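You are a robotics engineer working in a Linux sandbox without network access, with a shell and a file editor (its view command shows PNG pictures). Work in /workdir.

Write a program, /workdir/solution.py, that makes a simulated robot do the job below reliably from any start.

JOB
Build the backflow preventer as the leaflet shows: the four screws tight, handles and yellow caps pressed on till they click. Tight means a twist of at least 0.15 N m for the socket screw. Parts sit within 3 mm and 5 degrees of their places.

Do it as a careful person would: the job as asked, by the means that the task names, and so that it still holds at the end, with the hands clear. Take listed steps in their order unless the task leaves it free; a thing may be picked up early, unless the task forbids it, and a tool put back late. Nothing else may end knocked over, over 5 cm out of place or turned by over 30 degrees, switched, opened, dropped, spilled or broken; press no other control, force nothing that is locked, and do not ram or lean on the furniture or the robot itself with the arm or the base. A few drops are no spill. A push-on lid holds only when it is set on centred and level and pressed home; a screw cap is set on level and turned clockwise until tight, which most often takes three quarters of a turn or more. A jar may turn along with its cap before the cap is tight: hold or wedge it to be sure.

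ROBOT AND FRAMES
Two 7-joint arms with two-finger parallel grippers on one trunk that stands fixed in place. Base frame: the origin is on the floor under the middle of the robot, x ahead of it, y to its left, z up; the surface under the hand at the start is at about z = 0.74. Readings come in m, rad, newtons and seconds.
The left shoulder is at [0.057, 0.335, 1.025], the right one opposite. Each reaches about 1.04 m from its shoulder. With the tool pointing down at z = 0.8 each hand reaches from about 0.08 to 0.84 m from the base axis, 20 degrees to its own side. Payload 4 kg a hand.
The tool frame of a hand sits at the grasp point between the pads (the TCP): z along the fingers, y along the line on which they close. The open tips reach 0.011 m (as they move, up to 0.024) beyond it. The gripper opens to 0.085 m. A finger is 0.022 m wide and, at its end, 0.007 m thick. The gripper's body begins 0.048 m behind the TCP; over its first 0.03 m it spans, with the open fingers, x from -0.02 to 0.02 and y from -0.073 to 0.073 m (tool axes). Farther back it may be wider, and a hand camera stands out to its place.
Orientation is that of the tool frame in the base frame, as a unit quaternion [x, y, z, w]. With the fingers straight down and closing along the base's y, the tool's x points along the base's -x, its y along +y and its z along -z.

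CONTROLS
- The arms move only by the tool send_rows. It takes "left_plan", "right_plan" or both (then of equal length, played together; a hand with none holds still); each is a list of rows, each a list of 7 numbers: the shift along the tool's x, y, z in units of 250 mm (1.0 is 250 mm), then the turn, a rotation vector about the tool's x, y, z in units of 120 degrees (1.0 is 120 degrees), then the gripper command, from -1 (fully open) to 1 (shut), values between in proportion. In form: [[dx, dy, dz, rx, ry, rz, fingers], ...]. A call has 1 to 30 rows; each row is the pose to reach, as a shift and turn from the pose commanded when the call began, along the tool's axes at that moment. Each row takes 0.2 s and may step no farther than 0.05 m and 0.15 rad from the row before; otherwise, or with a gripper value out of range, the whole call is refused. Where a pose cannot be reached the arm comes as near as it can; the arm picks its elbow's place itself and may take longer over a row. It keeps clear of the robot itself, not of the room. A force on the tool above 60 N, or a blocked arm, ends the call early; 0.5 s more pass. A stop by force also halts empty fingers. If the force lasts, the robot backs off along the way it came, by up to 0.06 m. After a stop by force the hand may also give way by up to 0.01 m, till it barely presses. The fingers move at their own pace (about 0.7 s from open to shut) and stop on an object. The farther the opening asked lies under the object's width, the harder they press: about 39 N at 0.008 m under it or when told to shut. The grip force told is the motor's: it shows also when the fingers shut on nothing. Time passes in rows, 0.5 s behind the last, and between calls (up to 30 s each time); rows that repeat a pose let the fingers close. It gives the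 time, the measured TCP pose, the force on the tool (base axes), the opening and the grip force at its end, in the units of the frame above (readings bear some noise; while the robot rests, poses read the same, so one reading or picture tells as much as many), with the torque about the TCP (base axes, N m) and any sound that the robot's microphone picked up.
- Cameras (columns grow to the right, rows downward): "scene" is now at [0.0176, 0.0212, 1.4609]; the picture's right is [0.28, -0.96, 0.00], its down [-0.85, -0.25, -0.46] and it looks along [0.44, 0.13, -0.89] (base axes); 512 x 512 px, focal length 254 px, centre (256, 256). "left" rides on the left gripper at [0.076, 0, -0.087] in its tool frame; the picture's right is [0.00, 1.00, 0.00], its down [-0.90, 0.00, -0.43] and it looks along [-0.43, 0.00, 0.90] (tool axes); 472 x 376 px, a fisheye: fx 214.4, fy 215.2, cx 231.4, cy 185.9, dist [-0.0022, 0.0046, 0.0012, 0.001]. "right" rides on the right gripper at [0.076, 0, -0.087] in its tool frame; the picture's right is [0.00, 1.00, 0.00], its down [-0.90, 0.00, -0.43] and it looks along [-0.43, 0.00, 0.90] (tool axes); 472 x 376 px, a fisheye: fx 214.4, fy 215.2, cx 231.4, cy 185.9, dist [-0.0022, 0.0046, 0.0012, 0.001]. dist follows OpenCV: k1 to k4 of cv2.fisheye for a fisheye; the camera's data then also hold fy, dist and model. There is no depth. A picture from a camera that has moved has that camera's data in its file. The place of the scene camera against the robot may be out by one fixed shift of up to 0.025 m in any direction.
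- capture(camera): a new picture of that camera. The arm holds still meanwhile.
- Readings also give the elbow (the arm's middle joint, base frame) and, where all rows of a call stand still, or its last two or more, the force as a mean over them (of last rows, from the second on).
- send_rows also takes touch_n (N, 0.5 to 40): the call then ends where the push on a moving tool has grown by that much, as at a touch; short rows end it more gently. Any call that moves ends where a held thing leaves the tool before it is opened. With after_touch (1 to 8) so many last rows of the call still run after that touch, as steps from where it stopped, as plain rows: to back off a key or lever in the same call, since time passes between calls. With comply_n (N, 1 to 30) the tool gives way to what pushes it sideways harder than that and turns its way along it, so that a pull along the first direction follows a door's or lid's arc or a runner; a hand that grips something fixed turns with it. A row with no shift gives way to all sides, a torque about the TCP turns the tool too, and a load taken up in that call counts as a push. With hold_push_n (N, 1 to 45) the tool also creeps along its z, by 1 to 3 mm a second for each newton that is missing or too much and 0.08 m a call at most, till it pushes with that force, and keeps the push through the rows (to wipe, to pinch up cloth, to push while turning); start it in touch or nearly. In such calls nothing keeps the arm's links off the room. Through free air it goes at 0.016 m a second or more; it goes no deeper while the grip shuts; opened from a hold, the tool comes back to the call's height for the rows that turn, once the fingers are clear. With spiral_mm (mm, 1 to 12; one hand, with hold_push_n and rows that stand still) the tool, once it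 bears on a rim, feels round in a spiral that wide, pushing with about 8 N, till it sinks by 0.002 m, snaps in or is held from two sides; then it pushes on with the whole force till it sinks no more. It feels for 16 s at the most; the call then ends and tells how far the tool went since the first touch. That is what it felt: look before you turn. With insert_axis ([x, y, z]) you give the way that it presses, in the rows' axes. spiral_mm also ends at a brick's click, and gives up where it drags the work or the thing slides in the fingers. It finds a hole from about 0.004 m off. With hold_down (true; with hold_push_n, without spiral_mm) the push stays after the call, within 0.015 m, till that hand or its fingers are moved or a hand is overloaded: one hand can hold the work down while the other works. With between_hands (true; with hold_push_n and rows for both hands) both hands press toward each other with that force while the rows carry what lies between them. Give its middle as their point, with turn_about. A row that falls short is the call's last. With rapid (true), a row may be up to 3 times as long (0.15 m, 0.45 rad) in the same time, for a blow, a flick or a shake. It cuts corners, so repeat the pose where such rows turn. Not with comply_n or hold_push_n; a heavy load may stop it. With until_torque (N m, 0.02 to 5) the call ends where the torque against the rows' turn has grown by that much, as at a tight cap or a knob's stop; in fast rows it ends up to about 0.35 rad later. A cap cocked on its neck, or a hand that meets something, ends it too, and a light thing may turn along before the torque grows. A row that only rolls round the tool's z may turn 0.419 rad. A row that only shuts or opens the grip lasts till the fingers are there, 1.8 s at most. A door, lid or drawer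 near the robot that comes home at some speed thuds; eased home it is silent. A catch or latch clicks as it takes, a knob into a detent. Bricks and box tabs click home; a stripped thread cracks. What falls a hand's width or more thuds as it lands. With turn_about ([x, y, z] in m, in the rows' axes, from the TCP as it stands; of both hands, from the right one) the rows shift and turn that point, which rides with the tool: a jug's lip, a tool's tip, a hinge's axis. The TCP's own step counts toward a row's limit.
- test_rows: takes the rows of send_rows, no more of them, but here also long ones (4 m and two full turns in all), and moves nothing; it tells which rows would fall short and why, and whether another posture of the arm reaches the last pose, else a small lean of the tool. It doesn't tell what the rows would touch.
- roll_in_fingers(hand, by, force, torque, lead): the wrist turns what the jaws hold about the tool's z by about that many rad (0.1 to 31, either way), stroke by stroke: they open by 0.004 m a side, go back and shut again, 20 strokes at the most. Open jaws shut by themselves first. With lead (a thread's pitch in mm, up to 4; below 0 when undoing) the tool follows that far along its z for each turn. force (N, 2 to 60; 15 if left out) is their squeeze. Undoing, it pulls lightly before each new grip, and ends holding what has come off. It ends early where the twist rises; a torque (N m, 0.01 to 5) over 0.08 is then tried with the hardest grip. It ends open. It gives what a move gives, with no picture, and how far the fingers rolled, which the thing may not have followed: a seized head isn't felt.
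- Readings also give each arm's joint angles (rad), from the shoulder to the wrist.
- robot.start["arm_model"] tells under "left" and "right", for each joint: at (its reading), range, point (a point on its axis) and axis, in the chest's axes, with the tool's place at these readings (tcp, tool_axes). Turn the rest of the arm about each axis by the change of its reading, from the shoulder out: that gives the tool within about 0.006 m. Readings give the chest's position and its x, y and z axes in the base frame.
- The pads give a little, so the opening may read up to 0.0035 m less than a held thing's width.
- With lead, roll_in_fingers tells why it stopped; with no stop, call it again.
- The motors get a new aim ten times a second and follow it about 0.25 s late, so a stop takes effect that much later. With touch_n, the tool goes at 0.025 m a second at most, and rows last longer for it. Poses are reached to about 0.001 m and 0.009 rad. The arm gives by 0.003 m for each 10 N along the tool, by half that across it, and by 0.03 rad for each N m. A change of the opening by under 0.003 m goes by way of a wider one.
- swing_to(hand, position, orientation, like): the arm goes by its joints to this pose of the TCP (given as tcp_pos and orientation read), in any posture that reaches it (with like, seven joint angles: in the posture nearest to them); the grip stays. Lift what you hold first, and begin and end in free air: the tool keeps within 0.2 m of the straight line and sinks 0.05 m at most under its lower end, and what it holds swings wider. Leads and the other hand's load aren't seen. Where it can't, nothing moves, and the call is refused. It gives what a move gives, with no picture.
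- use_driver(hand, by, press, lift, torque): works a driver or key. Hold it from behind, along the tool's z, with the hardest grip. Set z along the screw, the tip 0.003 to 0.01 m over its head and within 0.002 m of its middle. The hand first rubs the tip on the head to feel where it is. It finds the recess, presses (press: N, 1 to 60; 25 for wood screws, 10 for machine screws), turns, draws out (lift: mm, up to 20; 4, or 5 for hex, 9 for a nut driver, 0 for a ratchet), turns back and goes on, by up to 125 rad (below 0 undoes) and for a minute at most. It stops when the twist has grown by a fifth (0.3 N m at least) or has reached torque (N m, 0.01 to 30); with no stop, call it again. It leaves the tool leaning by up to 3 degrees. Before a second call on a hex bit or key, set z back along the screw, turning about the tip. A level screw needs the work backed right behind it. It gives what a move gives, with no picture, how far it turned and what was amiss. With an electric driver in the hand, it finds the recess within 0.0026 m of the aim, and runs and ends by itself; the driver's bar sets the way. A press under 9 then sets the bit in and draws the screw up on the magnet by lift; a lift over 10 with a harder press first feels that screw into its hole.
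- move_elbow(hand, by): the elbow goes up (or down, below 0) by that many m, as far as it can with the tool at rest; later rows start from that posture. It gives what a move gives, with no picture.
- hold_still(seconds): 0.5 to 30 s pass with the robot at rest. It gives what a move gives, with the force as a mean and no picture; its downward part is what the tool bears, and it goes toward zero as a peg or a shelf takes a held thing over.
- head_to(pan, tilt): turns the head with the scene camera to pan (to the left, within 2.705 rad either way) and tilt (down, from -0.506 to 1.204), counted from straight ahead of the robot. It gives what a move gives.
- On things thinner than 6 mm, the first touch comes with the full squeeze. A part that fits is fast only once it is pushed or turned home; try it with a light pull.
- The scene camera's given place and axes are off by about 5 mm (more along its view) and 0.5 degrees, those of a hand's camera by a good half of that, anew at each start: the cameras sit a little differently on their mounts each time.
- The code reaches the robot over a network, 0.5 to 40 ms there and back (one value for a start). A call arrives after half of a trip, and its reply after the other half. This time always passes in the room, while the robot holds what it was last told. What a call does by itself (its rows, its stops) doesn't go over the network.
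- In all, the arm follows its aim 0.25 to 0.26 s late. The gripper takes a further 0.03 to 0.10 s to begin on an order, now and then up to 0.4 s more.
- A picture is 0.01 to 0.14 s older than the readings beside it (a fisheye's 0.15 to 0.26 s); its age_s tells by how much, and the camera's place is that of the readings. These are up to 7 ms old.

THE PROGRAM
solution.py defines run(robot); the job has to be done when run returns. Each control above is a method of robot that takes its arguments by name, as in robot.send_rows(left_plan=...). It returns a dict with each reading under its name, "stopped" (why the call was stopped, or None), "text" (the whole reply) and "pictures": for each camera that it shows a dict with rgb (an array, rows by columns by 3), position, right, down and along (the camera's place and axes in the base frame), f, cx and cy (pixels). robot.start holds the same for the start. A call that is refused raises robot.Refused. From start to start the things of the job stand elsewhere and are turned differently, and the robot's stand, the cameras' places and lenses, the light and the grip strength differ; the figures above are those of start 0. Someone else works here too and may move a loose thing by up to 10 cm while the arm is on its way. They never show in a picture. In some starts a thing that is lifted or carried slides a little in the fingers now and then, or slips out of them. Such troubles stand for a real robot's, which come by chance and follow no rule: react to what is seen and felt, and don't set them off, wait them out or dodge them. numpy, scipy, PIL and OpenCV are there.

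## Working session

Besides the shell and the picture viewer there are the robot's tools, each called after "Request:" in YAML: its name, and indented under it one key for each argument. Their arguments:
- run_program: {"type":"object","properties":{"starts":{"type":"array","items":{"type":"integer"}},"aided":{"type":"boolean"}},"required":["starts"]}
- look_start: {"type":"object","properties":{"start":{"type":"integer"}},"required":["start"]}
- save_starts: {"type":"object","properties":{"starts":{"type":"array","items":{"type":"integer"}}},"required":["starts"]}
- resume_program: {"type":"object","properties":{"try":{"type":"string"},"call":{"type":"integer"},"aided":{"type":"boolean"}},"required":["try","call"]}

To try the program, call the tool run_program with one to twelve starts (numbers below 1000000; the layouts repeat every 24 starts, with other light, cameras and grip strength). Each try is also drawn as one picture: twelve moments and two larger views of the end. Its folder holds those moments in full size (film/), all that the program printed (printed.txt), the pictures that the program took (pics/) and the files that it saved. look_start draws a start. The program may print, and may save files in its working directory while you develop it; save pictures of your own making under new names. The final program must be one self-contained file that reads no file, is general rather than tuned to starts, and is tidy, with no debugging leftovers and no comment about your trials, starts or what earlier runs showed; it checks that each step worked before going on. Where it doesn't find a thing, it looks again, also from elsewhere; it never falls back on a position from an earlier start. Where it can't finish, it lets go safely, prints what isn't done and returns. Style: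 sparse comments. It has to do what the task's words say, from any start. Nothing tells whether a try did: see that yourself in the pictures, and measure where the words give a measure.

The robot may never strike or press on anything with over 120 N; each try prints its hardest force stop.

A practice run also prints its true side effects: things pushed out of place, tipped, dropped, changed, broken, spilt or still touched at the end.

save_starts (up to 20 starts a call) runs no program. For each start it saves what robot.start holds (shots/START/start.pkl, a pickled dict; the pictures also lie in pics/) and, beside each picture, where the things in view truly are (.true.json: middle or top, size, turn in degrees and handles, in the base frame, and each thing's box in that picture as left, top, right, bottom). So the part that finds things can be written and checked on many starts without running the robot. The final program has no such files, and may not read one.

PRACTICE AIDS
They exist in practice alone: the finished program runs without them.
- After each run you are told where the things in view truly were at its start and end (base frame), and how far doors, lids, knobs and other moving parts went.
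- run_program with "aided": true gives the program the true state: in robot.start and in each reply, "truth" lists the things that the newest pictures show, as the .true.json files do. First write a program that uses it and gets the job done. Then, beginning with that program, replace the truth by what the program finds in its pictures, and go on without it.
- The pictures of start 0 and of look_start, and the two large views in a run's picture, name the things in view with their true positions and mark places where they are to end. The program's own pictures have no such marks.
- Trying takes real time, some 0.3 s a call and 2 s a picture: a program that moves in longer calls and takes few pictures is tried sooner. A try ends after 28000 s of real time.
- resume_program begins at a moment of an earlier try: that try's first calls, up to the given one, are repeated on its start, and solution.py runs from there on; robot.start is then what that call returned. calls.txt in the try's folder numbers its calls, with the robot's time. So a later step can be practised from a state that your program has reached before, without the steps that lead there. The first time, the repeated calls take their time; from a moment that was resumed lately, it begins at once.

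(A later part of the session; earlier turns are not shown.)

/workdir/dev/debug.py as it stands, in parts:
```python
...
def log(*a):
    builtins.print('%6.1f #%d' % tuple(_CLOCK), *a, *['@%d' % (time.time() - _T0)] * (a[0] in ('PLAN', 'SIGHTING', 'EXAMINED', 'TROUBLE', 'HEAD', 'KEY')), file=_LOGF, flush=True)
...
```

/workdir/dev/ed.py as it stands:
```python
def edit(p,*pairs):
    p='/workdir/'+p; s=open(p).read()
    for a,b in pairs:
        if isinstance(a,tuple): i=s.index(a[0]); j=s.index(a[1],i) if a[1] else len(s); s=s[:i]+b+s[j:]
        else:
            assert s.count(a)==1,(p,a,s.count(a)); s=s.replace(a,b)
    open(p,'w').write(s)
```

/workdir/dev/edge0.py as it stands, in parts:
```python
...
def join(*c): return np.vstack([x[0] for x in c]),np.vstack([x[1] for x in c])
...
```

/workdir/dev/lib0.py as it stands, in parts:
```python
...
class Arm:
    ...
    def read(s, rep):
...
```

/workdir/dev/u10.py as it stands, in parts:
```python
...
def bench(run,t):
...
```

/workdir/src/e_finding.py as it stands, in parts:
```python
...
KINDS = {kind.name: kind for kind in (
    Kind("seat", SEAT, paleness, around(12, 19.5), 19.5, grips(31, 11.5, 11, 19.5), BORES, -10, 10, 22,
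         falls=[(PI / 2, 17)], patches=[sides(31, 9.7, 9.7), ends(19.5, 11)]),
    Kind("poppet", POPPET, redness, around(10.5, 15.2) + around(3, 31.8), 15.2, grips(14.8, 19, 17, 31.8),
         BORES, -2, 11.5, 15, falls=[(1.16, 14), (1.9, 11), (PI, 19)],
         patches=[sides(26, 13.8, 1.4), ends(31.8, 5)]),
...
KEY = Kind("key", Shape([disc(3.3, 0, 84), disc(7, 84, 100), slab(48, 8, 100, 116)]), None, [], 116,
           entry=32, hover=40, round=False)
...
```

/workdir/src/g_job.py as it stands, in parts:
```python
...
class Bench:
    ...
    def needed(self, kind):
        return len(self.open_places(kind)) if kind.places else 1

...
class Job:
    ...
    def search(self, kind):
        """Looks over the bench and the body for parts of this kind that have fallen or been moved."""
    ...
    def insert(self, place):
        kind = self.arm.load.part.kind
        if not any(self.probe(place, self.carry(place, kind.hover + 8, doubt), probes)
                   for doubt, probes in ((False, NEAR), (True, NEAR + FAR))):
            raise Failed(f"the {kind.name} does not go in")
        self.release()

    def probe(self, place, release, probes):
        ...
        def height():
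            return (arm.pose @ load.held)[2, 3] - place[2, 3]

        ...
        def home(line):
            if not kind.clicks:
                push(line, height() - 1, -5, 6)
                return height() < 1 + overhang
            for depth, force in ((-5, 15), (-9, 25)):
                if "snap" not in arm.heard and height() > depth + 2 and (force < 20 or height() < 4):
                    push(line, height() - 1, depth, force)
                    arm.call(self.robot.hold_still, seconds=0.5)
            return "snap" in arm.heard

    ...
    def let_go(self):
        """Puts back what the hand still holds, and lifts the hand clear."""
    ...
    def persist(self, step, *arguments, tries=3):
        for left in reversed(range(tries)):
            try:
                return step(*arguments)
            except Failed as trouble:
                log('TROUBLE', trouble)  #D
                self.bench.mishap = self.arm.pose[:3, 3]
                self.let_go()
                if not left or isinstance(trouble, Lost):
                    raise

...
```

```bash
cd /workdir && sed -n 335,376p runs/032_start61/log.txt | cut -c1-150; echo; for s in $(seq 60 71); do echo -n "$s: "; python3 - <<EOF
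import re
L=open('runs/032_start$s/log.txt').read().split('\n')
out=[];cur=None
for l in L:
    if ' PLAN ' in l:
        cur=[l.split('PLAN ')[1][:2],[]]; out.append(cur)
    m=re.search(r'   push (\S+)',l)
    if m and cur: cur[1].append(m.group(1))
print(' '.join('%s%d:%s'%(k,len(p),p[-1] if p else '') for k,p in out))
EOF
done
```

```text
      prop 0.55/248 [576.9 -18.  816.7] 1.00 
      prop 0.55/248 [576.9 -18.  816.7] 1.00 
      prop 0.55/248 [576.9 -17.9 816.7] 1.00 
      prop 0.41/252 [577.6 -21.3 817. ] 0.98 
      prop 0.37/263 [578.2 -14.5 817.1] 0.96
 499.4 #250     . capture right
 499.4 #250 EXAMINED screw 4 (array([576.93, -17.96, 816.67]), array([-0.  , -0.01,  1.  ])) None @1103
 499.4 #250 PLAN screw right cost 0.3 tilt 0.00 w 13+14 [-83.24 102.65 -60.  ] -> [ 18. -58.  -1.] tilt 0.00 @1106
 522.2 #251     . send_rows r 3  [565.3 -12.1 916.7] gap 27.2 grip 0.1 F [-0.6, 0.0, 0.2] T [-0.01, 0.02, -0.04] q [ 0.64  0.71 -0.17  1.32  0.51  1.0
 525.8 #252     . send_rows r 15  [510.6 142.7 910.9] gap 27.2 grip 0.0 F [-0.3, 0.0, -0.1] T [0.01, 0.04, 0.01] q [ 0.83  0.95  0.05  0.77 -0.04  1.4
 529.6 #253     . send_rows r 9 {'touch_n': 7} [511.1 143.6 839.3] gap 27.2 grip 0.2 F [0.3, 0.0, 0.0] T [0.0, 0.01, -0.01] q [ 0.83  1.01  0.07  0.89
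 529.6 #254     . capture right
 529.6 #254    close look 0.52 [-0.68 -0.17] 0.0
 532.6 #255     . send_rows r 11 {'touch_n': 5} [512.3 143.6 789. ] gap 27.2 grip 0.1 F [0.8, 0.9, 0.0] T [-0.02, -0.02, 0.03] q [ 0.83  1.07  0.07  0
 533.3 #256     . send_rows r 1  [511.7 142.  789. ] gap 27.2 grip 0.1 F [0.5, 0.1, 0.5] T [0.0, 0.01, 0.01] q [ 0.83  1.06  0.07  0.94 -0.07  1.15  0
 534.0 #257     . send_rows r 1  [510.4 142.8 789.2] gap 27.2 grip 0.1 F [0.5, -0.1, 0.5] T [0.04, -0.03, 0.0] q [ 0.84  1.06  0.07  0.94 -0.07  1.15 
 535.2 #258     . send_rows r 1  [510.9 142.7 789.8] gap 13.1 grip 35.7 F [0.3, -0.4, 1.7] T [0.01, -0.05, -0.01] q [ 0.84  1.06  0.07  0.94 -0.07  1.
 537.1 #259     . send_rows r 7  [510.7 142.7 837.5] gap 13.1 grip 35.6 F [0.3, 1.2, -0.3] T [0.02, 0.0, -0.02] q [ 0.83  1.01  0.07  0.9  -0.06  1.24
 538.0 #260     . send_rows r 2  [509.7 142.8 864.4] gap 13.1 grip 35.5 F [0.7, 0.1, -1.0] T [-0.02, 0.02, 0.02] q [ 0.84  0.98  0.07  0.86 -0.06  1.3
 540.2 #261     . send_rows r 8  [614.4 -18.2 901.4] gap 13.1 grip 35.4 F [0.0, -0.1, 0.5] T [-0.01, -0.03, -0.02] q [ 0.47  0.91 -0.11  0.9   0.09  1
 541.5 #262     . send_rows r 4  [612.  -17.7 878.2] gap 13.1 grip 36.0 F [0.2, 0.2, 0.0] T [0.0, 0.05, -0.03] q [ 0.47  0.92 -0.11  0.95  0.09  1.27 
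 542.6 #263     . send_rows r 3 {'touch_n': 5} [613.7 -18.7 868.2] gap 13.1 grip 35.6 F [0.2, -0.2, 0.3] T [0.02, 0.0, 0.03] q [ 0.47  0.93 -0.11  0.9
 544.2 #264     . send_rows r 5 {'touch_n': 4} [612.1 -17.7 863.8] gap 13.1 grip 36.2 F [0.6, -0.3, -0.3] T [0.02, -0.03, 0.03] q [ 0.47  0.94 -0.1   
 544.2 #264    push 15.0 [-0.69 -0.05] [ 0.6 -0.3 -0.3] 
 546.9 #265     . send_rows r 15 {'touch_n': 6} [613.1 -17.9 849.8] gap 11.2 grip 35.7 F [-0.1, -0.4, -1.5] T [0.09, 0.0, 0.02] q [ 0.47  0.95 -0.11  
 546.9 #265    push 1.0 [ 0.1  -0.18] [-0.1 -0.4 -1.5] 
 548.4 #266     . send_rows r 5 {'touch_n': 4} [612.9 -18.3 849.8] gap 11.2 grip 35.7 F [-0.8, -0.3, 2.3] T [0.01, 0.05, -0.02] q [ 0.46  0.94 -0.11  
 548.4 #266    push 1.0 [0.32 0.27] [-0.8 -0.3  2.3] 
 549.7 #267     . send_rows r 5 {'touch_n': 4} [613.  -18.  849.9] gap 11.8 grip 36.2 F [0.4, -0.1, 0.3] T [0.01, 0.03, 0.0] q [ 0.47  0.95 -0.11  0.9
 549.7 #267    push 1.1 [ 0.07 -0.07] [ 0.4 -0.1  0.3] 
 551.1 #268     . send_rows r 5 {'touch_n': 4} [613.  -18.1 850. ] gap 11.8 grip 36.1 F [-0.4, -0.5, -0.2] T [0.0, 0.0, -0.01] q [ 0.47  0.95 -0.11  0
 551.1 #268    push 1.2 [ 0.14 -0.1 ] [-0.4 -0.5 -0.2] 
 552.4 #269     . send_rows r 5 {'touch_n': 4} [612.7 -18.1 850.7] gap 11.8 grip 36.2 F [-1.0, -0.4, 0.0] T [-0.02, 0.03, 0.02] q [ 0.47  0.95 -0.11  
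 552.4 #269    push 1.9 [-0.16 -0.1 ] [-1.  -0.4  0. ] 
 554.0 #270     . send_rows r 5 {'touch_n': 4} [612.7 -18.  850.8] gap 11.8 grip 35.8 F [0.4, -1.0, 0.0] T [-0.03, 0.0, 0.03] q [ 0.47  0.95 -0.11  0.
 554.0 #270    push 2.0 [-0.16  0.  ] [ 0.4 -1.   0. ] 
 555.6 #271     . send_rows r 5 {'touch_n': 4} [612.7 -18.1 850.9] gap 11.8 grip 35.7 F [0.3, 0.5, 0.5] T [0.02, -0.02, 0.01] q [ 0.47  0.95 -0.11  0.
 555.6 #271    push 2.1 [-0.16 -0.1 ] [0.3 0.5 0.5] 
 557.1 #272     . send_rows r 5 {'touch_n': 4} [612.7 -18.1 850.9] gap 11.8 grip 35.9 F [-0.7, 0.4, 1.2] T [0.0, 0.06, -0.02] q [ 0.47  0.95 -0.11  0.
 557.1 #272    push 2.1 [-0.23 -0.03] [-0.7  0.4  1.2] 
 558.4 #273     . send_rows r 5 {'touch_n': 4} [612.8 -18.  851. ] gap 11.8 grip 35.8 F [-2.4, -0.3, 0.2] T [-0.04, 0.02, 0.03] q [ 0.47  0.95 -0.11  
 558.4 #273    push 2.2 [-0.34 -0.14] [-2.4 -0.3  0.2] 

60: se3:-0.1 se2:0.0 po2:-0.1 po2:0.1 ga3:0.5 co2:-0.4 sc2:0.3 sc2:0.2 sc2:0.3 sc4:0.1 ha2:-1.1 ha2:-0.1 ca3:0.0 ca2:0.2 ca2:-0.1
61: se4:-0.2 se0: se2:0.2 po2:-0.2 po2:0.1 ga2:0.7 co2:-0.1 sc3:0.0 sc15:2.3 sc2:-0.8 sc3:0.4 ha2:0.3 ha3:0.0 ca3:0.0 ca2:1.1 ca2:-0.0
62: se2:-0.1 se0: se2:-0.2 po2:0.1 po2:0.2 ga2:0.7 co2:-0.3 sc2:0.5 sc3:0.3 sc2:0.5 sc9:0.1 ha2:0.2 ha2:0.1 ca3:-0.3 ca3:-0.1 ca3:-0.2
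63: se2:0.0 se2:0.0 po2:0.2 po2:-0.3 ga2:0.5 co2:-0.4 sc3:0.5 sc2:0.2 sc4:0.2 sc2:0.1 ha2:0.3 ha2:-0.0 ca2:0.1 ca2:-0.1 ca2:-0.3
64: se2:-0.1 se0: se2:0.1 po2:-0.1 po2:-0.0 ga2:1.4 co2:-0.0 sc5:0.1 sc2:0.2 sc2:0.6 sc6:-0.0 ha2:-0.0 ha2:0.0 ca2:-0.0 ca3:-1.8 ca3:-3.1
65: se0: se2:0.3 se2:-0.1 po2:0.2 po2:0.1 ga2:0.4 co2:-0.1 sc2:0.7 sc2:0.4 sc2:0.4 sc4:0.0 ha2:0.0 ha0: ha2:0.0 ca2:-0.3 ca3:0.2 ca3:-2.8
66: se4:0.2 se2:0.3 po2:-0.1 po2:-0.0 ga2:4.6 co2:-0.1 sc2:0.5 sc2:0.2 sc3:0.4 sc2:0.3 ha2:-0.0 ha2:-2.1 ca3:-1.3 ca2:-0.2 ca3:0.1
67: se3:0.1 se3:-0.2 po2:0.2 po0: po2:0.1 ga2:0.2 co3:-0.2 sc2:0.2 sc2:0.5 sc2:0.7 sc2:0.4 ha2:-0.0 ha2:-2.4 ca3:-0.1 ca3:-2.3 ca0: ca2:0.1
68: ca0: se2:0.3 se3:0.0 po2:0.3 po2:-0.1 ga2:4.1 co2:-0.1 sc2:0.4 sc2:0.5 sc2:0.1 sc4:0.3 ha2:0.3 ha2:0.2 ca3:-2.2 ca3:-2.7 ca3:-2.2
69: se2:-0.2 se2:0.2 po3:0.1 po2:0.0 ga2:3.0 co2:0.1 sc2:0.0 sc2:0.6 sc2:0.3 sc2:0.5 ha3:-0.0 ha4:-0.2 ca3:-1.4 ca3:0.0 ca2:0.0
70: se2:0.1 se4:-0.3 po2:0.3 po2:-0.3 ga2:1.1 co2:-0.3 sc2:0.5 sc2:0.2 sc2:0.3 sc2:0.2 ha2:-0.3 ha3:-0.1 ca2:-0.1 ca3:-0.1 ca3:-0.1
71: se2:-0.1 se2:-0.1 po2:0.1 po2:-0.0 ga2:1.3 co2:-0.3 sc2:0.4 sc2:0.4 sc2:0.6 sc2:0.7 ha2:0.0 ha0: ha2:-0.0 ca3:-0.2 ca3:-0.2 ca3:0.0
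```

```bash
cd /workdir && grep -l "roll_in_fingers" runs/*/calls.txt | head -30; grep -h "roll_in_fingers" runs/*/log.txt 2>/dev/null | cut -c1-420 | head -30; ls runs | cut -d_ -f1 | uniq -c | tr '\n' ' '
```

```text
runs/013_start0/calls.txt
runs/015_start0/calls.txt
runs/020_start2/calls.txt
runs/020_start9/calls.txt
runs/021_start1/calls.txt
runs/023_start1/calls.txt
runs/023_start2/calls.txt
runs/023_start9/calls.txt
1473.8 #810     . roll_in_fingers l 0 {'by': 3, 'force': 40, 'torque': 0.25, 'lead': 1.25} [726.7  48.  850.4] gap 0.0 grip 33.4 F [-0.3, -0.1, 0.3] T [-0.02, 0.0, -0.03] q [ 0.41  1.17  0.02  0.49 -0.01  1.41 -0.65] fingers rolled: 0.349 | strokes: 1 | stopped: the grip shut on nothing
1475.8 #811     . roll_in_fingers l 0 {'by': 3, 'force': 40, 'torque': 0.25, 'lead': 1.25} [726.8  48.  850.5] gap 0.0 grip 33.8 F [0.5, -1.0, 1.4] T [0.02, -0.03, 0.0] q [ 0.41  1.17  0.02  0.49 -0.01  1.41 -0.65] fingers rolled: 0.0 | strokes: 0 | stopped: the jaws are shut, and hold nothing
1477.8 #812     . roll_in_fingers l 0 {'by': 3, 'force': 40, 'torque': 0.2, 'lead': 1.25} [726.7  48.  850.5] gap 0.0 grip 32.8 F [-0.5, -0.5, 0.4] T [0.0, 0.02, 0.0] q [ 0.41  1.17  0.02  0.49 -0.01  1.41 -0.65] fingers rolled: 0.0 | strokes: 0 | stopped: the jaws are shut, and hold nothing
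1010.7 #610     . roll_in_fingers r 0 {'by': 3, 'force': 40, 'torque': 0.25, 'lead': 1.25} [573.4  -0.3 841. ] gap 19.9 grip 0.0 F [-3.5, 2.0, -0.1] T [0.0, 0.01, -0.09] q [ 0.51  0.9  -0.12  1.14  0.1   1.11  0.28] stops so far: 1 | fingers rolled: 1.431 | strokes: 2 | stopped: the twist at the wrist rose to the torque asked for
1029.9 #617     . roll_in_fingers r 0 {'by': 3, 'force': 40, 'torque': 0.25, 'lead': 1.25} [ 613.4 -116.2  841.1] gap 19.7 grip 0.0 F [0.8, -0.1, -0.8] T [0.02, -0.02, 0.0] q [ 0.58  0.88  0.43  1.22 -0.37  1.12 -1.75] stops so far: 1 | fingers rolled: 3.002 | strokes: 2
1049.7 #618     . roll_in_fingers r 0 {'by': 3, 'force': 40, 'torque': 0.25, 'lead': 1.25} [ 613.5 -118.8  841.1] gap 19.7 grip 0.0 F [0.8, -0.1, 0.1] T [0.02, -0.01, 0.01] q [ 0.65  0.91  0.6   1.23 -0.51  1.16 -2.57] stops so far: 1 | fingers rolled: 3.002 | strokes: 2
1086.3 #619     . roll_in_fingers r 0 {'by': 3, 'force': 40, 'torque': 0.2, 'lead': 1.25} [ 612.4 -118.7  841. ] gap 19.7 grip 0.0 F [1.8, -1.3, -0.3] T [-0.03, -0.03, -0.02] q [ 0.67  0.91  0.62  1.24 -0.53  1.16 -2.66] stops so far: 1 | fingers rolled: 3.002 | strokes: 4
 454.0 #235     . roll_in_fingers r 0 {'by': 1.2, 'force': 60, 'torque': 0.16, 'lead': 1.25} [528.1  33.8 841.5] gap 20.0 grip 0.1 F [-0.4, -0.1, -0.2] T [-0.01, -0.01, 0.02] q [ 0.95  0.9   0.6   1.23 -0.51  1.15  0.26] fingers rolled: 1.204 | strokes: 2
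 476.2 #243     . roll_in_fingers r 0 {'by': 1.2, 'force': 60, 'torque': 0.16, 'lead': 1.25} [528.6  34.  841. ] gap 19.8 grip 0.0 F [0.1, 0.1, -0.1] T [-0.01, 0.0, -0.02] q [ 0.78  0.86  0.26  1.22 -0.22  1.09  0.09] fingers rolled: 1.204 | strokes: 2
 654.3 #315     . roll_in_fingers r 0 {'by': 1.2, 'force': 60, 'torque': 0.16, 'lead': 1.25} [527.  148.5 841.1] gap 19.7 grip 0.1 F [-0.6, 0.3, 0.2] T [0.0, 0.02, -0.04] q [ 0.8   1.05  0.01  0.78 -0.01  1.31  0.71] fingers rolled: 1.204 | strokes: 2
 667.5 #321     . roll_in_fingers r 0 {'by': 1.2, 'force': 60, 'torque': 0.16, 'lead': 1.25} [526.9 148.5 840.8] gap 20.2 grip 0.1 F [-0.2, 0.3, 0.3] T [0.0, -0.02, 0.0] q [ 0.76  1.06 -0.1   0.78  0.09  1.31  0.66] fingers rolled: 1.204 | strokes: 2
 505.5 #262     . roll_in_fingers l 0 {'by': 1.2, 'force': 60, 'torque': 0.16, 'lead': 1.25} [725.9  48.1 842.4] gap 19.8 grip 0.0 F [0.5, -0.4, -0.8] T [0.01, 0.04, -0.05] q [ 0.29  1.26 -0.67  0.42  0.65  1.49  0.76] fingers rolled: 0.82 | strokes: 2 | stopped: the twist at the wrist rose to the torque asked for
 521.0 #266     . roll_in_fingers l 0 {'by': 1.2, 'force': 60, 'torque': 0.19, 'lead': 1.25} [725.1  49.2 841.3] gap 19.7 grip 0.0 F [0.2, 0.1, 0.7] T [0.0, 0.03, 0.05] q [ 0.29  1.24 -0.56  0.46  0.53  1.45 -0.06] fingers rolled: 0.017 | strokes: 2 | stopped: the twist at the wrist rose to the torque asked for
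 538.5 #270     . roll_in_fingers l 0 {'by': 1.2, 'force': 60, 'torque': 0.22, 'lead': 1.25} [726.1  47.1 842.4] gap 20.2 grip 0.1 F [0.1, 0.2, 0.1] T [-0.01, 0.01, 0.02] q [ 0.33  1.22 -0.39  0.45  0.36  1.44  1.2 ] fingers rolled: 1.204 | strokes: 3
 557.9 #278     . roll_in_fingers l 0 {'by': 1.2, 'force': 60, 'torque': 0.22, 'lead': 1.25} [725.8  48.8 841.3] gap 20.2 grip 0.0 F [-0.1, 0.4, 0.4] T [0.0, 0.02, 0.01] q [ 0.35  1.22 -0.25  0.44  0.23  1.44  0.21] fingers rolled: 0.209 | strokes: 2 | stopped: the twist at the wrist rose to the torque asked for
 571.7 #282     . roll_in_fingers l 0 {'by': 1.2, 'force': 60, 'torque': 0.25, 'lead': 1.25} [725.9  48.6 842.4] gap 19.2 grip 0.1 F [-0.8, -0.3, 0.4] T [-0.03, -0.02, 0.0] q [ 0.36  1.2  -0.22  0.46  0.22  1.42  0.08] fingers rolled: 0.035 | strokes: 2 | stopped: the twist at the wrist rose to the torque asked for
 582.9 #288     . roll_in_fingers l 0 {'by': 1.2, 'force': 60, 'torque': 0.3, 'lead': 1.25} [725.7  46.7 842.3] gap 19.7 grip 0.1 F [0.4, -0.2, 0.1] T [-0.03, 0.0, -0.01] q [ 0.35  1.22 -0.26  0.44  0.24  1.45  1.18] fingers rolled: 1.204 | strokes: 2
 597.3 #297     . roll_in_fingers l 0 {'by': 1.2, 'force': 60, 'torque': 0.3, 'lead': 1.25} [726.3  47.3 841.8] gap 19.2 grip 0.1 F [0.7, 0.2, 0.0] T [0.0, -0.03, 0.01] q [ 0.35  1.21 -0.25  0.45  0.24  1.43  1.18] fingers rolled: 1.204 | strokes: 2
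 789.1 #371     . roll_in_fingers r 0 {'by': 1.2, 'force': 60, 'torque': 0.16, 'lead': 1.25} [726.4 -66.9 841.4] gap 19.7 grip 0.1 F [0.3, -0.3, 0.3] T [0.02, 0.0, 0.02] q [ 0.46  1.21  0.45  0.46 -0.42  1.48  1.31] fingers rolled: 0.035 | strokes: 2 | stopped: the twist at the wrist rose to the torque asked for
 806.5 #380     . roll_in_fingers r 0 {'by': 1.2, 'force': 60, 'torque': 0.19, 'lead': 1.25} [726.9 -68.5 843.6] gap 18.5 grip 0.1 F [0.0, -0.4, -0.5] T [0.03, 0.02, 0.01] q [ 0.44  1.23  0.41  0.39 -0.38  1.53  1.47] fingers rolled: 0.035 | strokes: 2 | stopped: the twist at the wrist rose to the torque asked for
 821.8 #386     . roll_in_fingers r 0 {'by': 1.2, 'force': 60, 'torque': 0.22, 'lead': 1.25} [726.  -68.  841.5] gap 19.8 grip 0.0 F [0.6, 0.3, 0.5] T [0.01, -0.04, -0.02] q [ 0.46  1.18  0.41  0.52 -0.39  1.44  1.29] fingers rolled: 0.017 | strokes: 2 | stopped: the twist at the wrist rose to the torque asked for
 836.3 #390     . roll_in_fingers r 0 {'by': 1.2, 'force': 60, 'torque': 0.25, 'lead': 1.25} [726.1 -67.9 841.7] gap 19.8 grip 0.1 F [0.1, -0.4, -0.3] T [-0.01, -0.03, 0.03] q [ 0.46  1.19  0.4   0.5  -0.38  1.44  1.22] fingers rolled: 0.035 | strokes: 2 | stopped: the twist at the wrist rose to the torque asked for
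 846.3 #394     . roll_in_fingers r 0 {'by': 1.2, 'force': 60, 'torque': 0.3, 'lead': 1.25} [727.9 -65.9 841.5] gap 19.8 grip 0.0 F [0.8, -0.8, -0.3] T [-0.02, 0.0, 0.02] q [ 0.42  1.2   0.21  0.46 -0.2   1.45  0.27] fingers rolled: 1.204 | strokes: 2
 865.2 #398     . roll_in_fingers r 0 {'by': 1.2, 'force': 60, 'torque': 0.3, 'lead': 1.25} [726.4 -67.9 843.7] gap 19.8 grip 0.0 F [-0.1, -0.4, 0.2] T [0.02, 0.06, -0.05] q [ 0.41  1.19  0.18  0.48 -0.17  1.44  0.29] fingers rolled: 1.047 | strokes: 3 | stopped: the twist at the wrist rose to the torque asked for
 885.4 #404     . roll_in_fingers r 0 {'by': 1.2, 'force': 60, 'torque': 0.35, 'lead': 1.25} [726.7 -68.  843.8] gap 18.4 grip 0.0 F [-0.6, 0.0, -0.1] T [0.0, 0.02, 0.03] q [ 0.38  1.2   0.05  0.45 -0.05  1.46  0.27] fingers rolled: 1.204 | strokes: 3
 902.6 #408     . roll_in_fingers r 0 {'by': 1.2, 'force': 60, 'torque': 0.35, 'lead': 1.25} [725.7 -68.5 843.4] gap 19.7 grip 0.1 F [0.4, 0.0, 0.7] T [0.02, -0.02, 0.0] q [ 0.38  1.18  0.05  0.5  -0.06  1.42  0.26] fingers rolled: 1.187 | strokes: 2
 471.2 #242     . roll_in_fingers r 0 {'by': 1.2, 'force': 60, 'torque': 0.16, 'lead': 1.25} [611.6  -3.2 841.1] gap 19.8 grip 0.1 F [0.7, -0.6, 0.2] T [0.01, -0.02, -0.03] q [ 0.71  0.99  0.46  0.97 -0.41  1.25  0.16] fingers rolled: 1.204 | strokes: 3
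 485.2 #248     . roll_in_fingers r 0 {'by': 1.2, 'force': 60, 'torque': 0.16, 'lead': 1.25} [611.2  -3.8 841.3] gap 19.6 grip 0.0 F [-0.9, -0.4, -0.3] T [-0.02, 0.0, 0.01] q [ 0.59  0.96  0.13  0.98 -0.11  1.2   0.12] fingers rolled: 1.204 | strokes: 2
 664.3 #327     . roll_in_fingers r 0 {'by': 1.2, 'force': 60, 'torque': 0.16, 'lead': 1.25} [ 577.2 -117.2  840.9] gap 20.0 grip 0.1 F [-0.6, 0.8, 0.7] T [0.0, -0.02, 0.02] q [ 0.52  0.78  0.24  1.38 -0.21  0.99  1.04] fingers rolled: 0.367 | strokes: 2 | stopped: the twist at the wrist rose to the torque asked for
 684.1 #332     . roll_in_fingers r 0 {'by': 1.2, 'force': 60, 'torque': 0.19, 'lead': 1.25} [ 577.7 -117.7  841. ] gap 20.0 grip 0.1 F [0.9, 1.3, 0.4] T [0.01, 0.03, -0.01] q [ 0.39  0.78  0.    1.37 -0.    0.99  0.66] fingers rolled: 1.204 | strokes: 2
      1 003       1 004       1 005       1 006       1 007       1 008       1 009       1 010       1 011       1 012       1 013       1 014       1 015       8 016       1 017      12 018       3 019       4 020       1 021       3 022       3 023       2 024       2 025      12 026      12 027      12 028      12 029      12 030      12 031      12 032 
```

```bash
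cd /workdir && for r in runs/02[6-8]* runs/03[12]*; do g=$(grep "   twist 0.19" $r/log.txt | awk '{printf "%s/%s ", substr($5,1,1), $7}'); k=$(grep -c " KEY " $r/log.txt); t=$(grep -E "TROUBLE.*key|GAVE UP.*key|key seen" $r/log.txt | wc -l); [ -n "$g" ] && echo "$r key=$k trouble=$t $g"; done
```

```text
runs/028_start36 key=0 trouble=0 T/35.0 T/34.9 T/34.7 T/35.0 
runs/028_start37 key=1 trouble=0 F/22.6 F/23.2 F/22.9 F/23.2 F/22.7 F/22.8 F/22.9 F/22.4 F/22.4 F/22.6 F/22.8 F/22.8 
runs/028_start38 key=2 trouble=2 F/25.9 T/26.0 T/26.0 F/25.5 F/25.7 F/25.8 F/26.3 F/25.9 T/26.0 
runs/028_start39 key=1 trouble=0 F/30.2 T/30.1 F/31.2 T/30.3 F/30.3 F/30.6 F/31.3 F/30.8 F/30.6 T/31.0 
runs/028_start40 key=0 trouble=0 T/31.2 T/30.7 T/30.5 T/31.0 
runs/028_start41 key=0 trouble=0 T/40.5 T/40.8 T/40.5 T/40.1 
runs/028_start43 key=0 trouble=0 T/32.9 T/33.0 T/32.9 T/32.8 
runs/028_start44 key=1 trouble=0 F/19.7 F/19.1 F/19.8 F/19.5 F/19.8 F/19.8 F/19.0 F/19.2 F/20.0 F/19.9 F/19.4 F/20.2 
runs/028_start45 key=2 trouble=3 F/22.8 F/22.9 F/23.3 F/22.9 T/22.5 F/23.0 F/23.0 F/22.4 F/23.1 F/22.8 F/23.1 
runs/028_start46 key=0 trouble=0 T/38.8 T/38.5 T/39.2 T/38.8 
runs/028_start47 key=0 trouble=0 T/28.2 T/29.0 F/28.7 T/28.5 T/28.3 
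runs/031_start49 key=0 trouble=0 T/44.9 T/45.1 T/44.8 T/44.7 
runs/031_start50 key=0 trouble=0 T/38.3 F/38.9 T/38.9 T/38.1 T/38.8 
runs/031_start51 key=0 trouble=0 T/40.6 T/41.3 T/41.0 T/40.5 
runs/031_start53 key=1 trouble=0 F/25.6 F/26.0 F/25.9 
runs/031_start54 key=1 trouble=0 F/22.7 F/22.7 F/23.1 
runs/031_start55 key=0 trouble=0 T/34.2 T/34.5 T/34.5 T/34.5 
runs/031_start56 key=0 trouble=0 T/44.0 T/43.4 T/43.8 T/43.8 
runs/031_start57 key=0 trouble=0 T/40.2 T/41.1 T/40.6 F/41.2 T/40.9 
runs/031_start59 key=0 trouble=0 T/32.0 T/32.0 T/32.4 T/32.0 
runs/032_start60 key=0 trouble=0 T/39.7 T/39.7 T/40.0 T/40.0 
runs/032_start61 key=0 trouble=0 F/35.7 T/35.9 T/35.9 T/35.8 T/35.7 
runs/032_start62 key=0 trouble=0 T/34.4 T/34.7 T/34.9 T/34.7 
runs/032_start63 key=0 trouble=0 T/39.4 T/39.4 T/39.6 T/39.8 
runs/032_start64 key=1 trouble=0 F/27.8 F/28.0 F/27.7 
runs/032_start65 key=1 trouble=0 F/21.2 F/21.1 F/21.8 
runs/032_start66 key=0 trouble=0 F/32.8 T/33.1 T/32.2 F/32.7 T/32.7 F/33.1 F/33.1 T/33.1 
runs/032_start67 key=0 trouble=0 F/31.3 F/31.8 T/31.9 T/31.4 F/31.6 T/31.5 F/32.0 F/31.7 T/32.3 
runs/032_start68 key=1 trouble=0 F/24.6 F/25.1 T/24.4 F/24.4 F/24.8 T/24.4 F/24.8 F/24.9 F/25.1 
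runs/032_start69 key=0 trouble=0 T/35.7 T/35.3 T/35.6 T/36.3 
runs/032_start70 key=0 trouble=0 T/30.5 T/30.3 T/30.6 T/31.1 
runs/032_start71 key=0 trouble=0 T/42.6 T/43.0 T/42.7 T/43.1 
```

```bash
cd /workdir && for r in runs/02[0-7]* runs/029* runs/030*; do n=$(grep -cE "snug|by hand|key tight|tight" $r/log.txt 2>/dev/null); [ "$n" -gt 0 ] 2>/dev/null && echo "$r $n"; done | tr '\n' ';'; echo; ls dev | tr '\n' ' '; echo; grep -vE "    \. " runs/024_start1/log.txt 2>/dev/null | tail -40 | cut -c1-160; ls runs | grep -E "^02[2-5]"
```

```text
runs/020_start9 1;runs/026_start12 9;runs/026_start13 9;runs/026_start15 12;runs/026_start17 9;runs/026_start19 9;runs/026_start21 9;runs/026_start23 9;runs/026_start24 9;runs/026_start26 9;runs/026_start33 9;runs/029_start1 4;runs/029_start3 2;runs/029_start5 4;
build.sh c1.py c10.py c11.py c12.py c13.py c14.py c15.py c2.py c3.py c4.py c5.py c6.py c7.py c8.py c9.py cam0.py core.py data.py debug.py drop.py e1.py e10.py e11.py e12.py e2.py e3.py e4.py e5.py e6.py e7.py e8.py e9.py ed.py edge0.py g1.py k1.py k10.py k2.py k3.py k4.py k5.py k6.py k7.py k8.py k9.py lg.sh lg2.sh lg3.sh lib0.py mkdrop.py mont.py runs.py s1.py s2.py s3.py s4.py s5.py sq.sh t1.py t10.py t11.py t12.py t13.py t14.py t15.py t16.py t17.py t18.py t19.py t2.py t20.py t21.py t22.py t23.py t24.py t25.py t26.py t27.py t28.py t29.py t3.py t30.py t31.py t4.py t5.py t6.py t7.py t8.py t9.py u1.py u10.py u11.py u12.py u2.py u3.py u4.py u5.py u6.py u7.py u8.py u9.py undef.py w1.py w10.py w2.py w3.py w4.py w5.py w6.py w7.py w8.py w9.py x1.py x2.py x3.py x4.py x5.py y1.py 
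  92.3 #56    found screw 0.44 [312.3  35.7 740. ] 0
  92.3 #56 PLAN cover right cost 1.6 tilt 0.15 open 14 [-237.05  243.5   -60.  ] -> [0. 0. 3.]
 128.0 #59    close look 0.46 [-0.42 -0.58] -0.0
 133.0 #63    in hand cover perp -0.1 [-0.08 -0.04] -0.5 deg score 0.74 0.73 gap 56.0
 141.0 #68    in hand cover perp -0.1 [-0.13 -0.07] -0.5 deg score 0.73 0.74 gap 56.0
 144.8 #70    push 4.0 [-0.33 -0.26] [ 0.5  0.  -0.7] 
 146.9 #71    push -2.8 [0.02 0.07] [-0.8  0.3  1.4] 
 151.5 #75    inspect cover 0.43 [ 0.13 -0.26 -2.93] 0.4 deg
 151.5 #75 PLAN screw right cost 0.2 tilt 0.00 open 14 [ 51.52  11.18 -60.  ] -> [-18. -58.  -1.]
 162.4 #79    close look 0.71 [-0.01  0.53] 0.0
 166.9 #83    in hand screw perp 0.0 [-0.4   0.58] -0.2 deg score 0.46 0.46 gap 13.1
 174.8 #88    in hand screw perp 0.0 [-1.    1.47] 0.0 deg score 0.58 0.59 gap 13.1
 177.7 #90    push 14.9 [ 0.17 -0.21] [0.1 0.3 0.1] 
 181.0 #91    push 0.9 [ 0.07 -0.11] [0.6 0.3 0.1] 
 185.5 #95    inspect screw 0.58 [0.08 0.07 0.84] -0.0 deg
 197.4 #103 X bar fit [-1.23 -0.23 -0.01] ([0.539, 0.314, 0.808], 4.0, 0)
 202.8 #108 X gripped 15.5 [-0.05 -0.07  0.16] [ -0.17  -0.84 106.3 ] ([0.539, 0.314, 0.808], 4.0, 0)
 204.0 #109 X lift [-0.1  0.6 -0.5] [ 1.29  0.28 12.1 ]
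 205.1 #110 X lift [ 0.5  0.8 -1.8] [-1.21  0.38 24.5 ]
 206.2 #111 X lift [-0.2 -0.6 -1.1] [ 0.79 -0.32 35.7 ]
 207.5 #112 X lift [ 0.1  0.  -1.1] [-0.61  0.18 47.9 ]
 207.5 #114 X lifted ([0.538, 0.314, 0.855], 4.0, 0) [539.6 314.5 903.9] None
 214.2 #120 X over ([0.526, 0.033, 0.895], -33.0, 0) [527.11  32.02 837.  ] ([0.527, 0.032, 0.816], -43.0, 0)
 278.7 #123 X driver 64 s turned: 10.891 [523.56  33.34 829.73] lean 0.021 [ 0.7 -0.2 -1.3] ([0.527, 0.033, 0.888], 154.0, 1) ([0.527, 0.032, 0.813], -31.0, 0)
 348.7 #129 X driver 63 s turned: 0.0 | stopped: the bit has found no recess [518.74  36.48 830.11] lean 0.011 [-0.25  0.19  2.67] ([0.52, 0.035, 0.888], 106.0,
 417.2 #134 X driver 63 s turned: 0.0 | stopped: the bit has found no recess [519.46  32.93 808.34] lean 0.027 [-0.11  0.    0.42] ([0.517, 0.036, 0.867], -65.0
 483.0 #139 X driver 63 s turned: 0.0 | stopped: the bit has found no recess [514.63  36.37 807.41] lean 0.012 [-0.31  0.12  0.99] ([0.515, 0.034, 0.866], 82.0,
 530.3 #144 X driver 42 s turned: 1.972 | stopped: the bit has left its recess [512.89  49.07 739.24] lean 0.027 [-0.5 -0.5  0.2] ([0.513, 0.052, 0.798], -107.0
 544.6 #157 X over ([0.525, 0.033, 0.888], -32.0, 0) [526.96  32.62 829.6 ] ([0.527, 0.032, 0.813], -127.0, 0)
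 546.1 #159 Traceback (most recent call last):
  File "solution.py", line 1503, in run
    try: _run(Spy(robot))
         ~~~~^^^^^^^^^^^^
  File "solution.py", line 1456, in run
    arm.move(shifted(line, 3 * UP), 10, settle=0); arm.align(shifted(line, 3 * UP), held[:3, 3], 0.4)
                                                   ~~~~~~~~~^^^^^^^^^^^^^^^^^^^^^^^^^^^^^^^^^^^^^^^^^
  File "solution.py", line 492, in align
    raise Failed(f"something is in the {self.side} hand's way")
<run_path>.Failed: something is in the left hand's way

022_start1
022_start2
022_start9
023_start1
023_start2
023_start9
024_start1
024_start7
025_start1
025_start7
```

```bash
cd /workdir && for r in runs/026_start{12,13,15,17,19,21,23,24,26,33} runs/029_start{1,5}; do echo "== $r"; grep -E "snug|by hand|key tight|twist 0\.[12][0-9]| KEY |tight" $r/log.txt | cut -c12-90 | sed 's/  */ /g' | tr '\n' '|' | cut -c1-900; echo; done
```

```text
== runs/026_start12
 snug (-15.0, 0.808)| snug (-20.0, 0.809)| snug (-23.0, 0.808)| snug (-32.0, 0.808)| twist 0.23 True| by hand True (-44.0, 0.808)| twist 0.23 False| twist 0.23 True| by hand True (-151.0, 0.808)| twist 0.23 True| by hand True (-57.0, 0.808)| twist 0.23 True| by hand True (-45.0, 0.808)| twist 0.23 True| by hand True (-53.0, 0.808)|

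== runs/026_start13
 snug (88.0, 0.808)| snug (112.0, 0.808)| snug (154.0, 0.808)| snug (-179.0, 0.808)| twist 0.23 False| twist 0.23 True| by hand True (57.0, 0.808)| twist 0.23 True| by hand True (86.0, 0.808)| twist 0.23 False| twist 0.23 True| by hand True (127.0, 0.808)| twist 0.23 True| by hand True (157.0, 0.808)| twist 0.23 True| by hand True (56.0, 0.808)|

== runs/026_start15
 snug (5.0, 0.808)| snug (-9.0, 0.808)| snug (89.0, 0.808)| snug (-124.0, 0.808)| twist 0.23 False| twist 0.23 False| twist 0.23 False| by hand False (-4.0, 0.808)| twist 0.23 False| twist 0.23 False| twist 0.23 False| by hand False (-17.0, 0.808)| twist 0.23 False| twist 0.23 False| twist 0.23 False| by hand False (68.0, 0.808)| twist 0.23 False| twist 0.23 False| twist 0.23 False| by hand False (-136.0, 0.808)| KEY left cost 0.0 tilt 0.00| key tight (-11.0, 0.808)| key tight (-18.0, 0.808)| key tight (64.0, 0.808)| key tight (-165.0, 0.808)|

== runs/026_start17
 snug (159.0, 0.808)| snug (107.0, 0.808)| snug (-41.0, 0.808)| snug (132.0, 0.808)| twist 0.23 False| twist 0.23 False| twist 0.23 False| by hand False (131.0, 0.808)| twist 0.23 False| twist 0.23 False| twist 0.23 False| by hand False (77.0, 0.808)| twist 0.23 False| twist 0.23 False| twist 0.23 False| by hand False (-59.0, 0.808)| twist 0.23 False| twist 0.23 False| twist 0.23 False| by hand False (98.0, 0.808)| KEY left cost 0.0 tilt 0.00| key tight (127.0, 0.808)|

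== runs/026_start19
 snug (152.0, 0.808)| snug (51.0, 0.808)| snug (-90.0, 0.808)| snug (-75.0, 0.808)| twist 0.23 False| twist 0.23 True| by hand True (116.0, 0.808)| twist 0.23 True| by hand True (23.0, 0.808)| twist 0.23 False| twist 0.23 False| twist 0.23 True| by hand True (-122.0, 0.808)| twist 0.23 True| by hand True (-104.0, 0.808)| twist 0.23 True| by hand True (114.0, 0.808)|

== runs/026_start21
 snug (-138.0, 0.808)| snug (-165.0, 0.808)| snug (47.0, 0.808)| snug (-62.0, 0.808)| twist 0.23 True| by hand True (-172.0, 0.808)| twist 0.23 True| by hand True (172.0, 0.808)| twist 0.23 False| twist 0.23 True| by hand True (11.0, 0.808)| twist 0.23 True| by hand True (-89.0, 0.808)| twist 0.23 True| by hand True (-176.0, 0.808)|

== runs/026_start23
 snug (0.0, 0.808)| snug (-131.0, 0.808)| snug (-14.0, 0.808)| snug (-89.0, 0.808)| twist 0.23 True| by hand True (-21.0, 0.808)| twist 0.23 True| by hand True (-158.0, 0.808)| twist 0.23 True| by hand True (-26.0, 0.808)| twist 0.23 False| twist 0.23 True| by hand True (-123.0, 0.808)| twist 0.23 True| by hand True (-26.0, 0.808)|

== runs/026_start24
 snug (-77.0, 0.808)| snug (-174.0, 0.808)| snug (-70.0, 0.808)| snug (52.0, 0.808)| twist 0.23 False| twist 0.23 False| twist 0.23 False| by hand False (-105.0, 0.808)| twist 0.23 True| by hand True (171.0, 0.808)| twist 0.23 False| twist 0.23 False| twist 0.23 False| by hand False (-98.0, 0.808)| twist 0.23 False| twist 0.23 False| twist 0.23 False| by hand False (26.0, 0.808)| KEY left cost 0.0 tilt 0.00| key tight (-128.0, 0.808)|

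== runs/026_start26
 snug (-40.0, 0.808)| snug (-68.0, 0.808)| snug (-54.0, 0.808)| snug (143.0, 0.808)| twist 0.23 True| by hand True (-71.0, 0.808)| twist 0.23 False| twist 0.23 False| twist 0.23 False| by hand False (-87.0, 0.808)| twist 0.23 False| twist 0.23 False| twist 0.23 False| by hand False (-88.0, 0.808)| twist 0.23 True| by hand True (130.0, 0.808)| KEY left cost 3.7 tilt 0.60| key tight (-96.0, 0.808)|

== runs/026_start33
 snug (-27.0, 0.808)| snug (-141.0, 0.808)| snug (173.0, 0.808)| snug (-162.0, 0.808)| twist 0.23 False| twist 0.23 True| by hand True (-57.0, 0.808)| twist 0.23 True| by hand True (-170.0, 0.808)| twist 0.23 True| by hand True (150.0, 0.808)| twist 0.23 False| twist 0.23 False| twist 0.23 True| by hand True (157.0, 0.808)| twist 0.23 True| by hand True (-56.0, 0.808)|

== runs/029_start1
 snug (34.0, 0.808)| snug (16.0, 0.808)| KEY left cost 0.0 tilt 0.02 @791| key tight (26.0, 0.808)| key tight (6.0, 0.808)|

== runs/029_start5
 snug (77.0, 0.808)| snug (147.0, 0.808)| KEY left cost 0.7 tilt 0.09 @801| key tight (69.0, 0.808)| key tight (141.0, 0.808)|
```

```bash
cd /workdir && for r in runs/022_start{1,2,9} runs/023_start{1,2,9}; do echo "== $r"; grep -E " X " $r/log.txt | cut -c12-110 | sed 's/  */ /g' | head -14; done; grep -h "twist 0.19" runs/032_start6[4-8]/log.txt | cut -c12-60 | tr '\n' '|'
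```

```text
== runs/022_start1
== runs/022_start2
 X free 0.008
 X dz 0 gap 12.9 grip 41.1 [25. 32. 75. 70. 80.]
 X ut [(0.12, True, np.float64(0.007)), (0.15, True, np.float64(0.007)), (0.18, True, np.float64(-0
 X dz -2 gap 12.8 grip 41.1 [ 48. 62. 38. 125. 175.]
 X ut [(0.12, True, np.float64(0.023)), (0.15, True, np.float64(-0.033)), (0.18, True, np.float64(0
 X dz 2 gap 12.5 grip 41.3 [ -25. -70. -108. 240. 183.]
 X ut [(0.12, True, np.float64(-0.093)), (0.15, True, np.float64(-0.023)), (0.18, True, np.float64(
== runs/022_start9
 X free 0.007
 X dz 0 gap 13.1 grip 27.1 [ 28. 40. 10. -12. 62.]
 X ut [(0.12, True, np.float64(0.007)), (0.15, True, np.float64(0.06)), (0.18, True, np.float64(0.0
 X dz -2 gap 12.6 grip 26.8 [28. 55. 55. 48. 12.]
 X ut [(0.12, True, np.float64(0.003)), (0.15, True, np.float64(-0.013)), (0.18, True, np.float64(-
 X dz 2 gap 13.2 grip 26.7 [ 92. 142. 92. 42. 15.]
 X ut [(0.12, True, np.float64(-0.043)), (0.15, True, np.float64(-0.007)), (0.18, True, np.float64(
== runs/023_start1
 X own 0.1 True -0.04 gap 12.8 21.5 -0.05 (-36.0, 0.808)
 X own 0.14 False -0.93 gap 13.3 21.4 -0.01 (-37.0, 0.808)
 X own 0.14 True -0.13 gap 12.9 21.7 0.04 (-37.0, 0.808)
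 X own 0.17 False -1.27 gap 13.4 22.3 0.07 (-39.0, 0.808)
 X own 0.17 False -1.28 gap 13.2 21.8 0.07 (-41.0, 0.808)
 X rif 60 0.16 rolled: 1.204 strokes: 2 -1.47 9s (-43.0, 0.808)
 X rif 60 0.16 rolled: 1.204 strokes: 2 -1.21 16s (-44.0, 0.808)
 X rif 60 0.16 rolled: 1.204 strokes: 2 -1.22 9s (73.0, 0.808)
 X rif 60 0.16 rolled: 1.204 strokes: 2 -1.15 8s (71.0, 0.808)
 X own 0.1 True -0.07 gap 13.0 21.4 -0.01 (71.0, 0.808)
 X own 0.14 True -0.14 gap 12.4 21.7 0.01 (71.0, 0.808)
 X own 0.17 False -0.98 gap 13.3 21.6 0.05 (71.0, 0.808)
 X own 0.17 False -1.22 gap 13.0 21.8 0.09 (70.0, 0.808)
== runs/023_start2
 X own 0.1 True 0.67 gap 13.0 40.5 -0.02 (-89.0, 0.808)
 X own 0.14 True 0.50 gap 13.3 40.9 0.01 (-119.0, 0.808)
 X own 0.17 True 0.48 gap 12.9 40.4 -0.02 (-132.0, 0.808)
 X own 0.2 True 0.38 gap 13.2 40.3 -0.06 (-133.0, 0.808)
 X own 0.23 True 0.65 gap 12.9 40.6 -0.07 (-141.0, 0.808)
 X own 0.26 True 0.72 gap 12.6 41.1 -0.07 (-141.0, 0.808)
 X own 0.3 False 1.31 gap 13.2 41.0 0.11 (-154.0, 0.808)
 X own 0.3 False 1.32 gap 13.0 40.3 0.01 (-156.0, 0.808)
 X rif 60 0.16 rolled: 0.82 strokes: 2 stopped: the twist at the wrist rose to the torque asked for
 X rif 60 0.19 rolled: 0.017 strokes: 2 stopped: the twist at the wrist rose to the torque asked fo
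 X rif 60 0.22 rolled: 1.204 strokes: 3 1.29 16s (-164.0, 0.808)
 X rif 60 0.22 rolled: 0.209 strokes: 2 stopped: the twist at the wrist rose to the torque asked fo
 X rif 60 0.25 rolled: 0.035 strokes: 2 stopped: the twist at the wrist rose to the torque asked fo
 X rif 60 0.3 rolled: 1.204 strokes: 2 1.19 8s (-171.0, 0.808)
== runs/023_start9
 X own 0.1 True -0.05 gap 13.4 26.6 0.0 (162.0, 0.808)
 X own 0.14 True -0.04 gap 13.4 26.9 -0.02 (163.0, 0.808)
 X own 0.17 True -0.72 gap 12.8 26.8 -0.07 (149.0, 0.808)
 X own 0.2 True -0.09 gap 12.9 26.5 0.02 (147.0, 0.808)
 X own 0.23 False -1.26 gap 13.4 27.2 0.11 (140.0, 0.808)
 X own 0.23 False -1.26 gap 12.7 27.1 0.08 (138.0, 0.808)
 X rif 60 0.16 rolled: 1.204 strokes: 3 -1.47 16s (135.0, 0.808)
 X rif 60 0.16 rolled: 1.204 strokes: 2 -1.21 9s (133.0, 0.808)
 X rif 60 0.16 rolled: 0.367 strokes: 2 stopped: the twist at the wrist rose to the torque asked fo
 X rif 60 0.19 rolled: 1.204 strokes: 2 -0.81 17s (-70.0, 0.808)
 X rif 60 0.19 rolled: 1.204 strokes: 2 -0.83 18s (-74.0, 0.808)
 X own 0.1 True -0.03 gap 12.7 26.0 -0.07 (-72.0, 0.808)
 X own 0.14 True -0.11 gap 13.1 26.5 -0.05 (-72.0, 0.808)
 X own 0.17 True -0.12 gap 12.8 26.7 -0.01 (-72.0, 0.808)
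    twist 0.19 False -0.01 27.8|    twist 0.19 False 0.06 28.0|    twist 0.19 False 0.06 27.7|    twist 0.19 False 0.0 21.2|    twist 0.19 False 0.04 21.1|    twist 0.19 False 0.03 21.8|    twist 0.19 False 0.08 32.8|    twist 0.19 True -0.05 33.1|    twist 0.19 True -0.01 32.2|    twist 0.19 False 0.08 32.7|    twist 0.19 True 0.01 32.7|    twist 0.19 False 0.01 33.1|    twist 0.19 False -0.06 33.1|    twist 0.19 True -0.07 33.1|    twist 0.19 False 0.04 31.3|    twist 0.19 False 0.04 31.8|    twist 0.19 True -0.03 31.9|    twist 0.19 True -0.02 31.4|    twist 0.19 False 0.06 31.6|    twist 0.19 True 0.15 31.5|    twist 0.19 False 0.0 32.0|    twist 0.19 False 0.1 31.7|    twist 0.19 True -0.03 32.3|    twist 0.19 False 0.02 24.6|    twist 0.19 False 0.06 25.1|    twist 0.19 True 0.02 24.4|    twist 0.19 False 0.02 24.4|    twist 0.19 False 0.05 24.8|    twist 0.19 True 0.06 24.4|    twist 0.19 False -0.01 24.8|    twist 0.19 False 0.03 24.9|    twist 0.19 False 0.08 25.1|
```

```bash
cd /workdir && cat > /tmp/e.py <<'EOF'
import sys; sys.path.insert(0,'dev')
from ed import edit
edit('src/g_job.py',
("return height() < 1 + overhang","return height() < 1.6 + overhang"),
('''    except Failed as trouble:
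        left = [kind.name for kind in KINDS.values() if not job.bench or job.bench.needed(kind)]
        print(f"Not done: {trouble}. Still to fit: {', '.join(left) or 'nothing'}.")
''','''    except Exception as trouble:
        left = [kind.name for kind in KINDS.values() if not job.bench or job.bench.needed(kind)]
        print(f"Not done: {trouble}. Still to fit: {', '.join(left)}.")
        if job.arm:
            job.let_go()
'''))
EOF
python3 /tmp/e.py; awk 'length>120 && !/#D$/ {print FILENAME": "FNR": "length}' src/*.py; cat dev/build.sh
```

```text
src/e_finding.py: 300: 122
src/e_finding.py: 504: 126
src/f_planning.py: 119: 122
cd /workdir; cat src/*.py $1 dev/debug.py > solution.py; python3 -m py_compile solution.py
```

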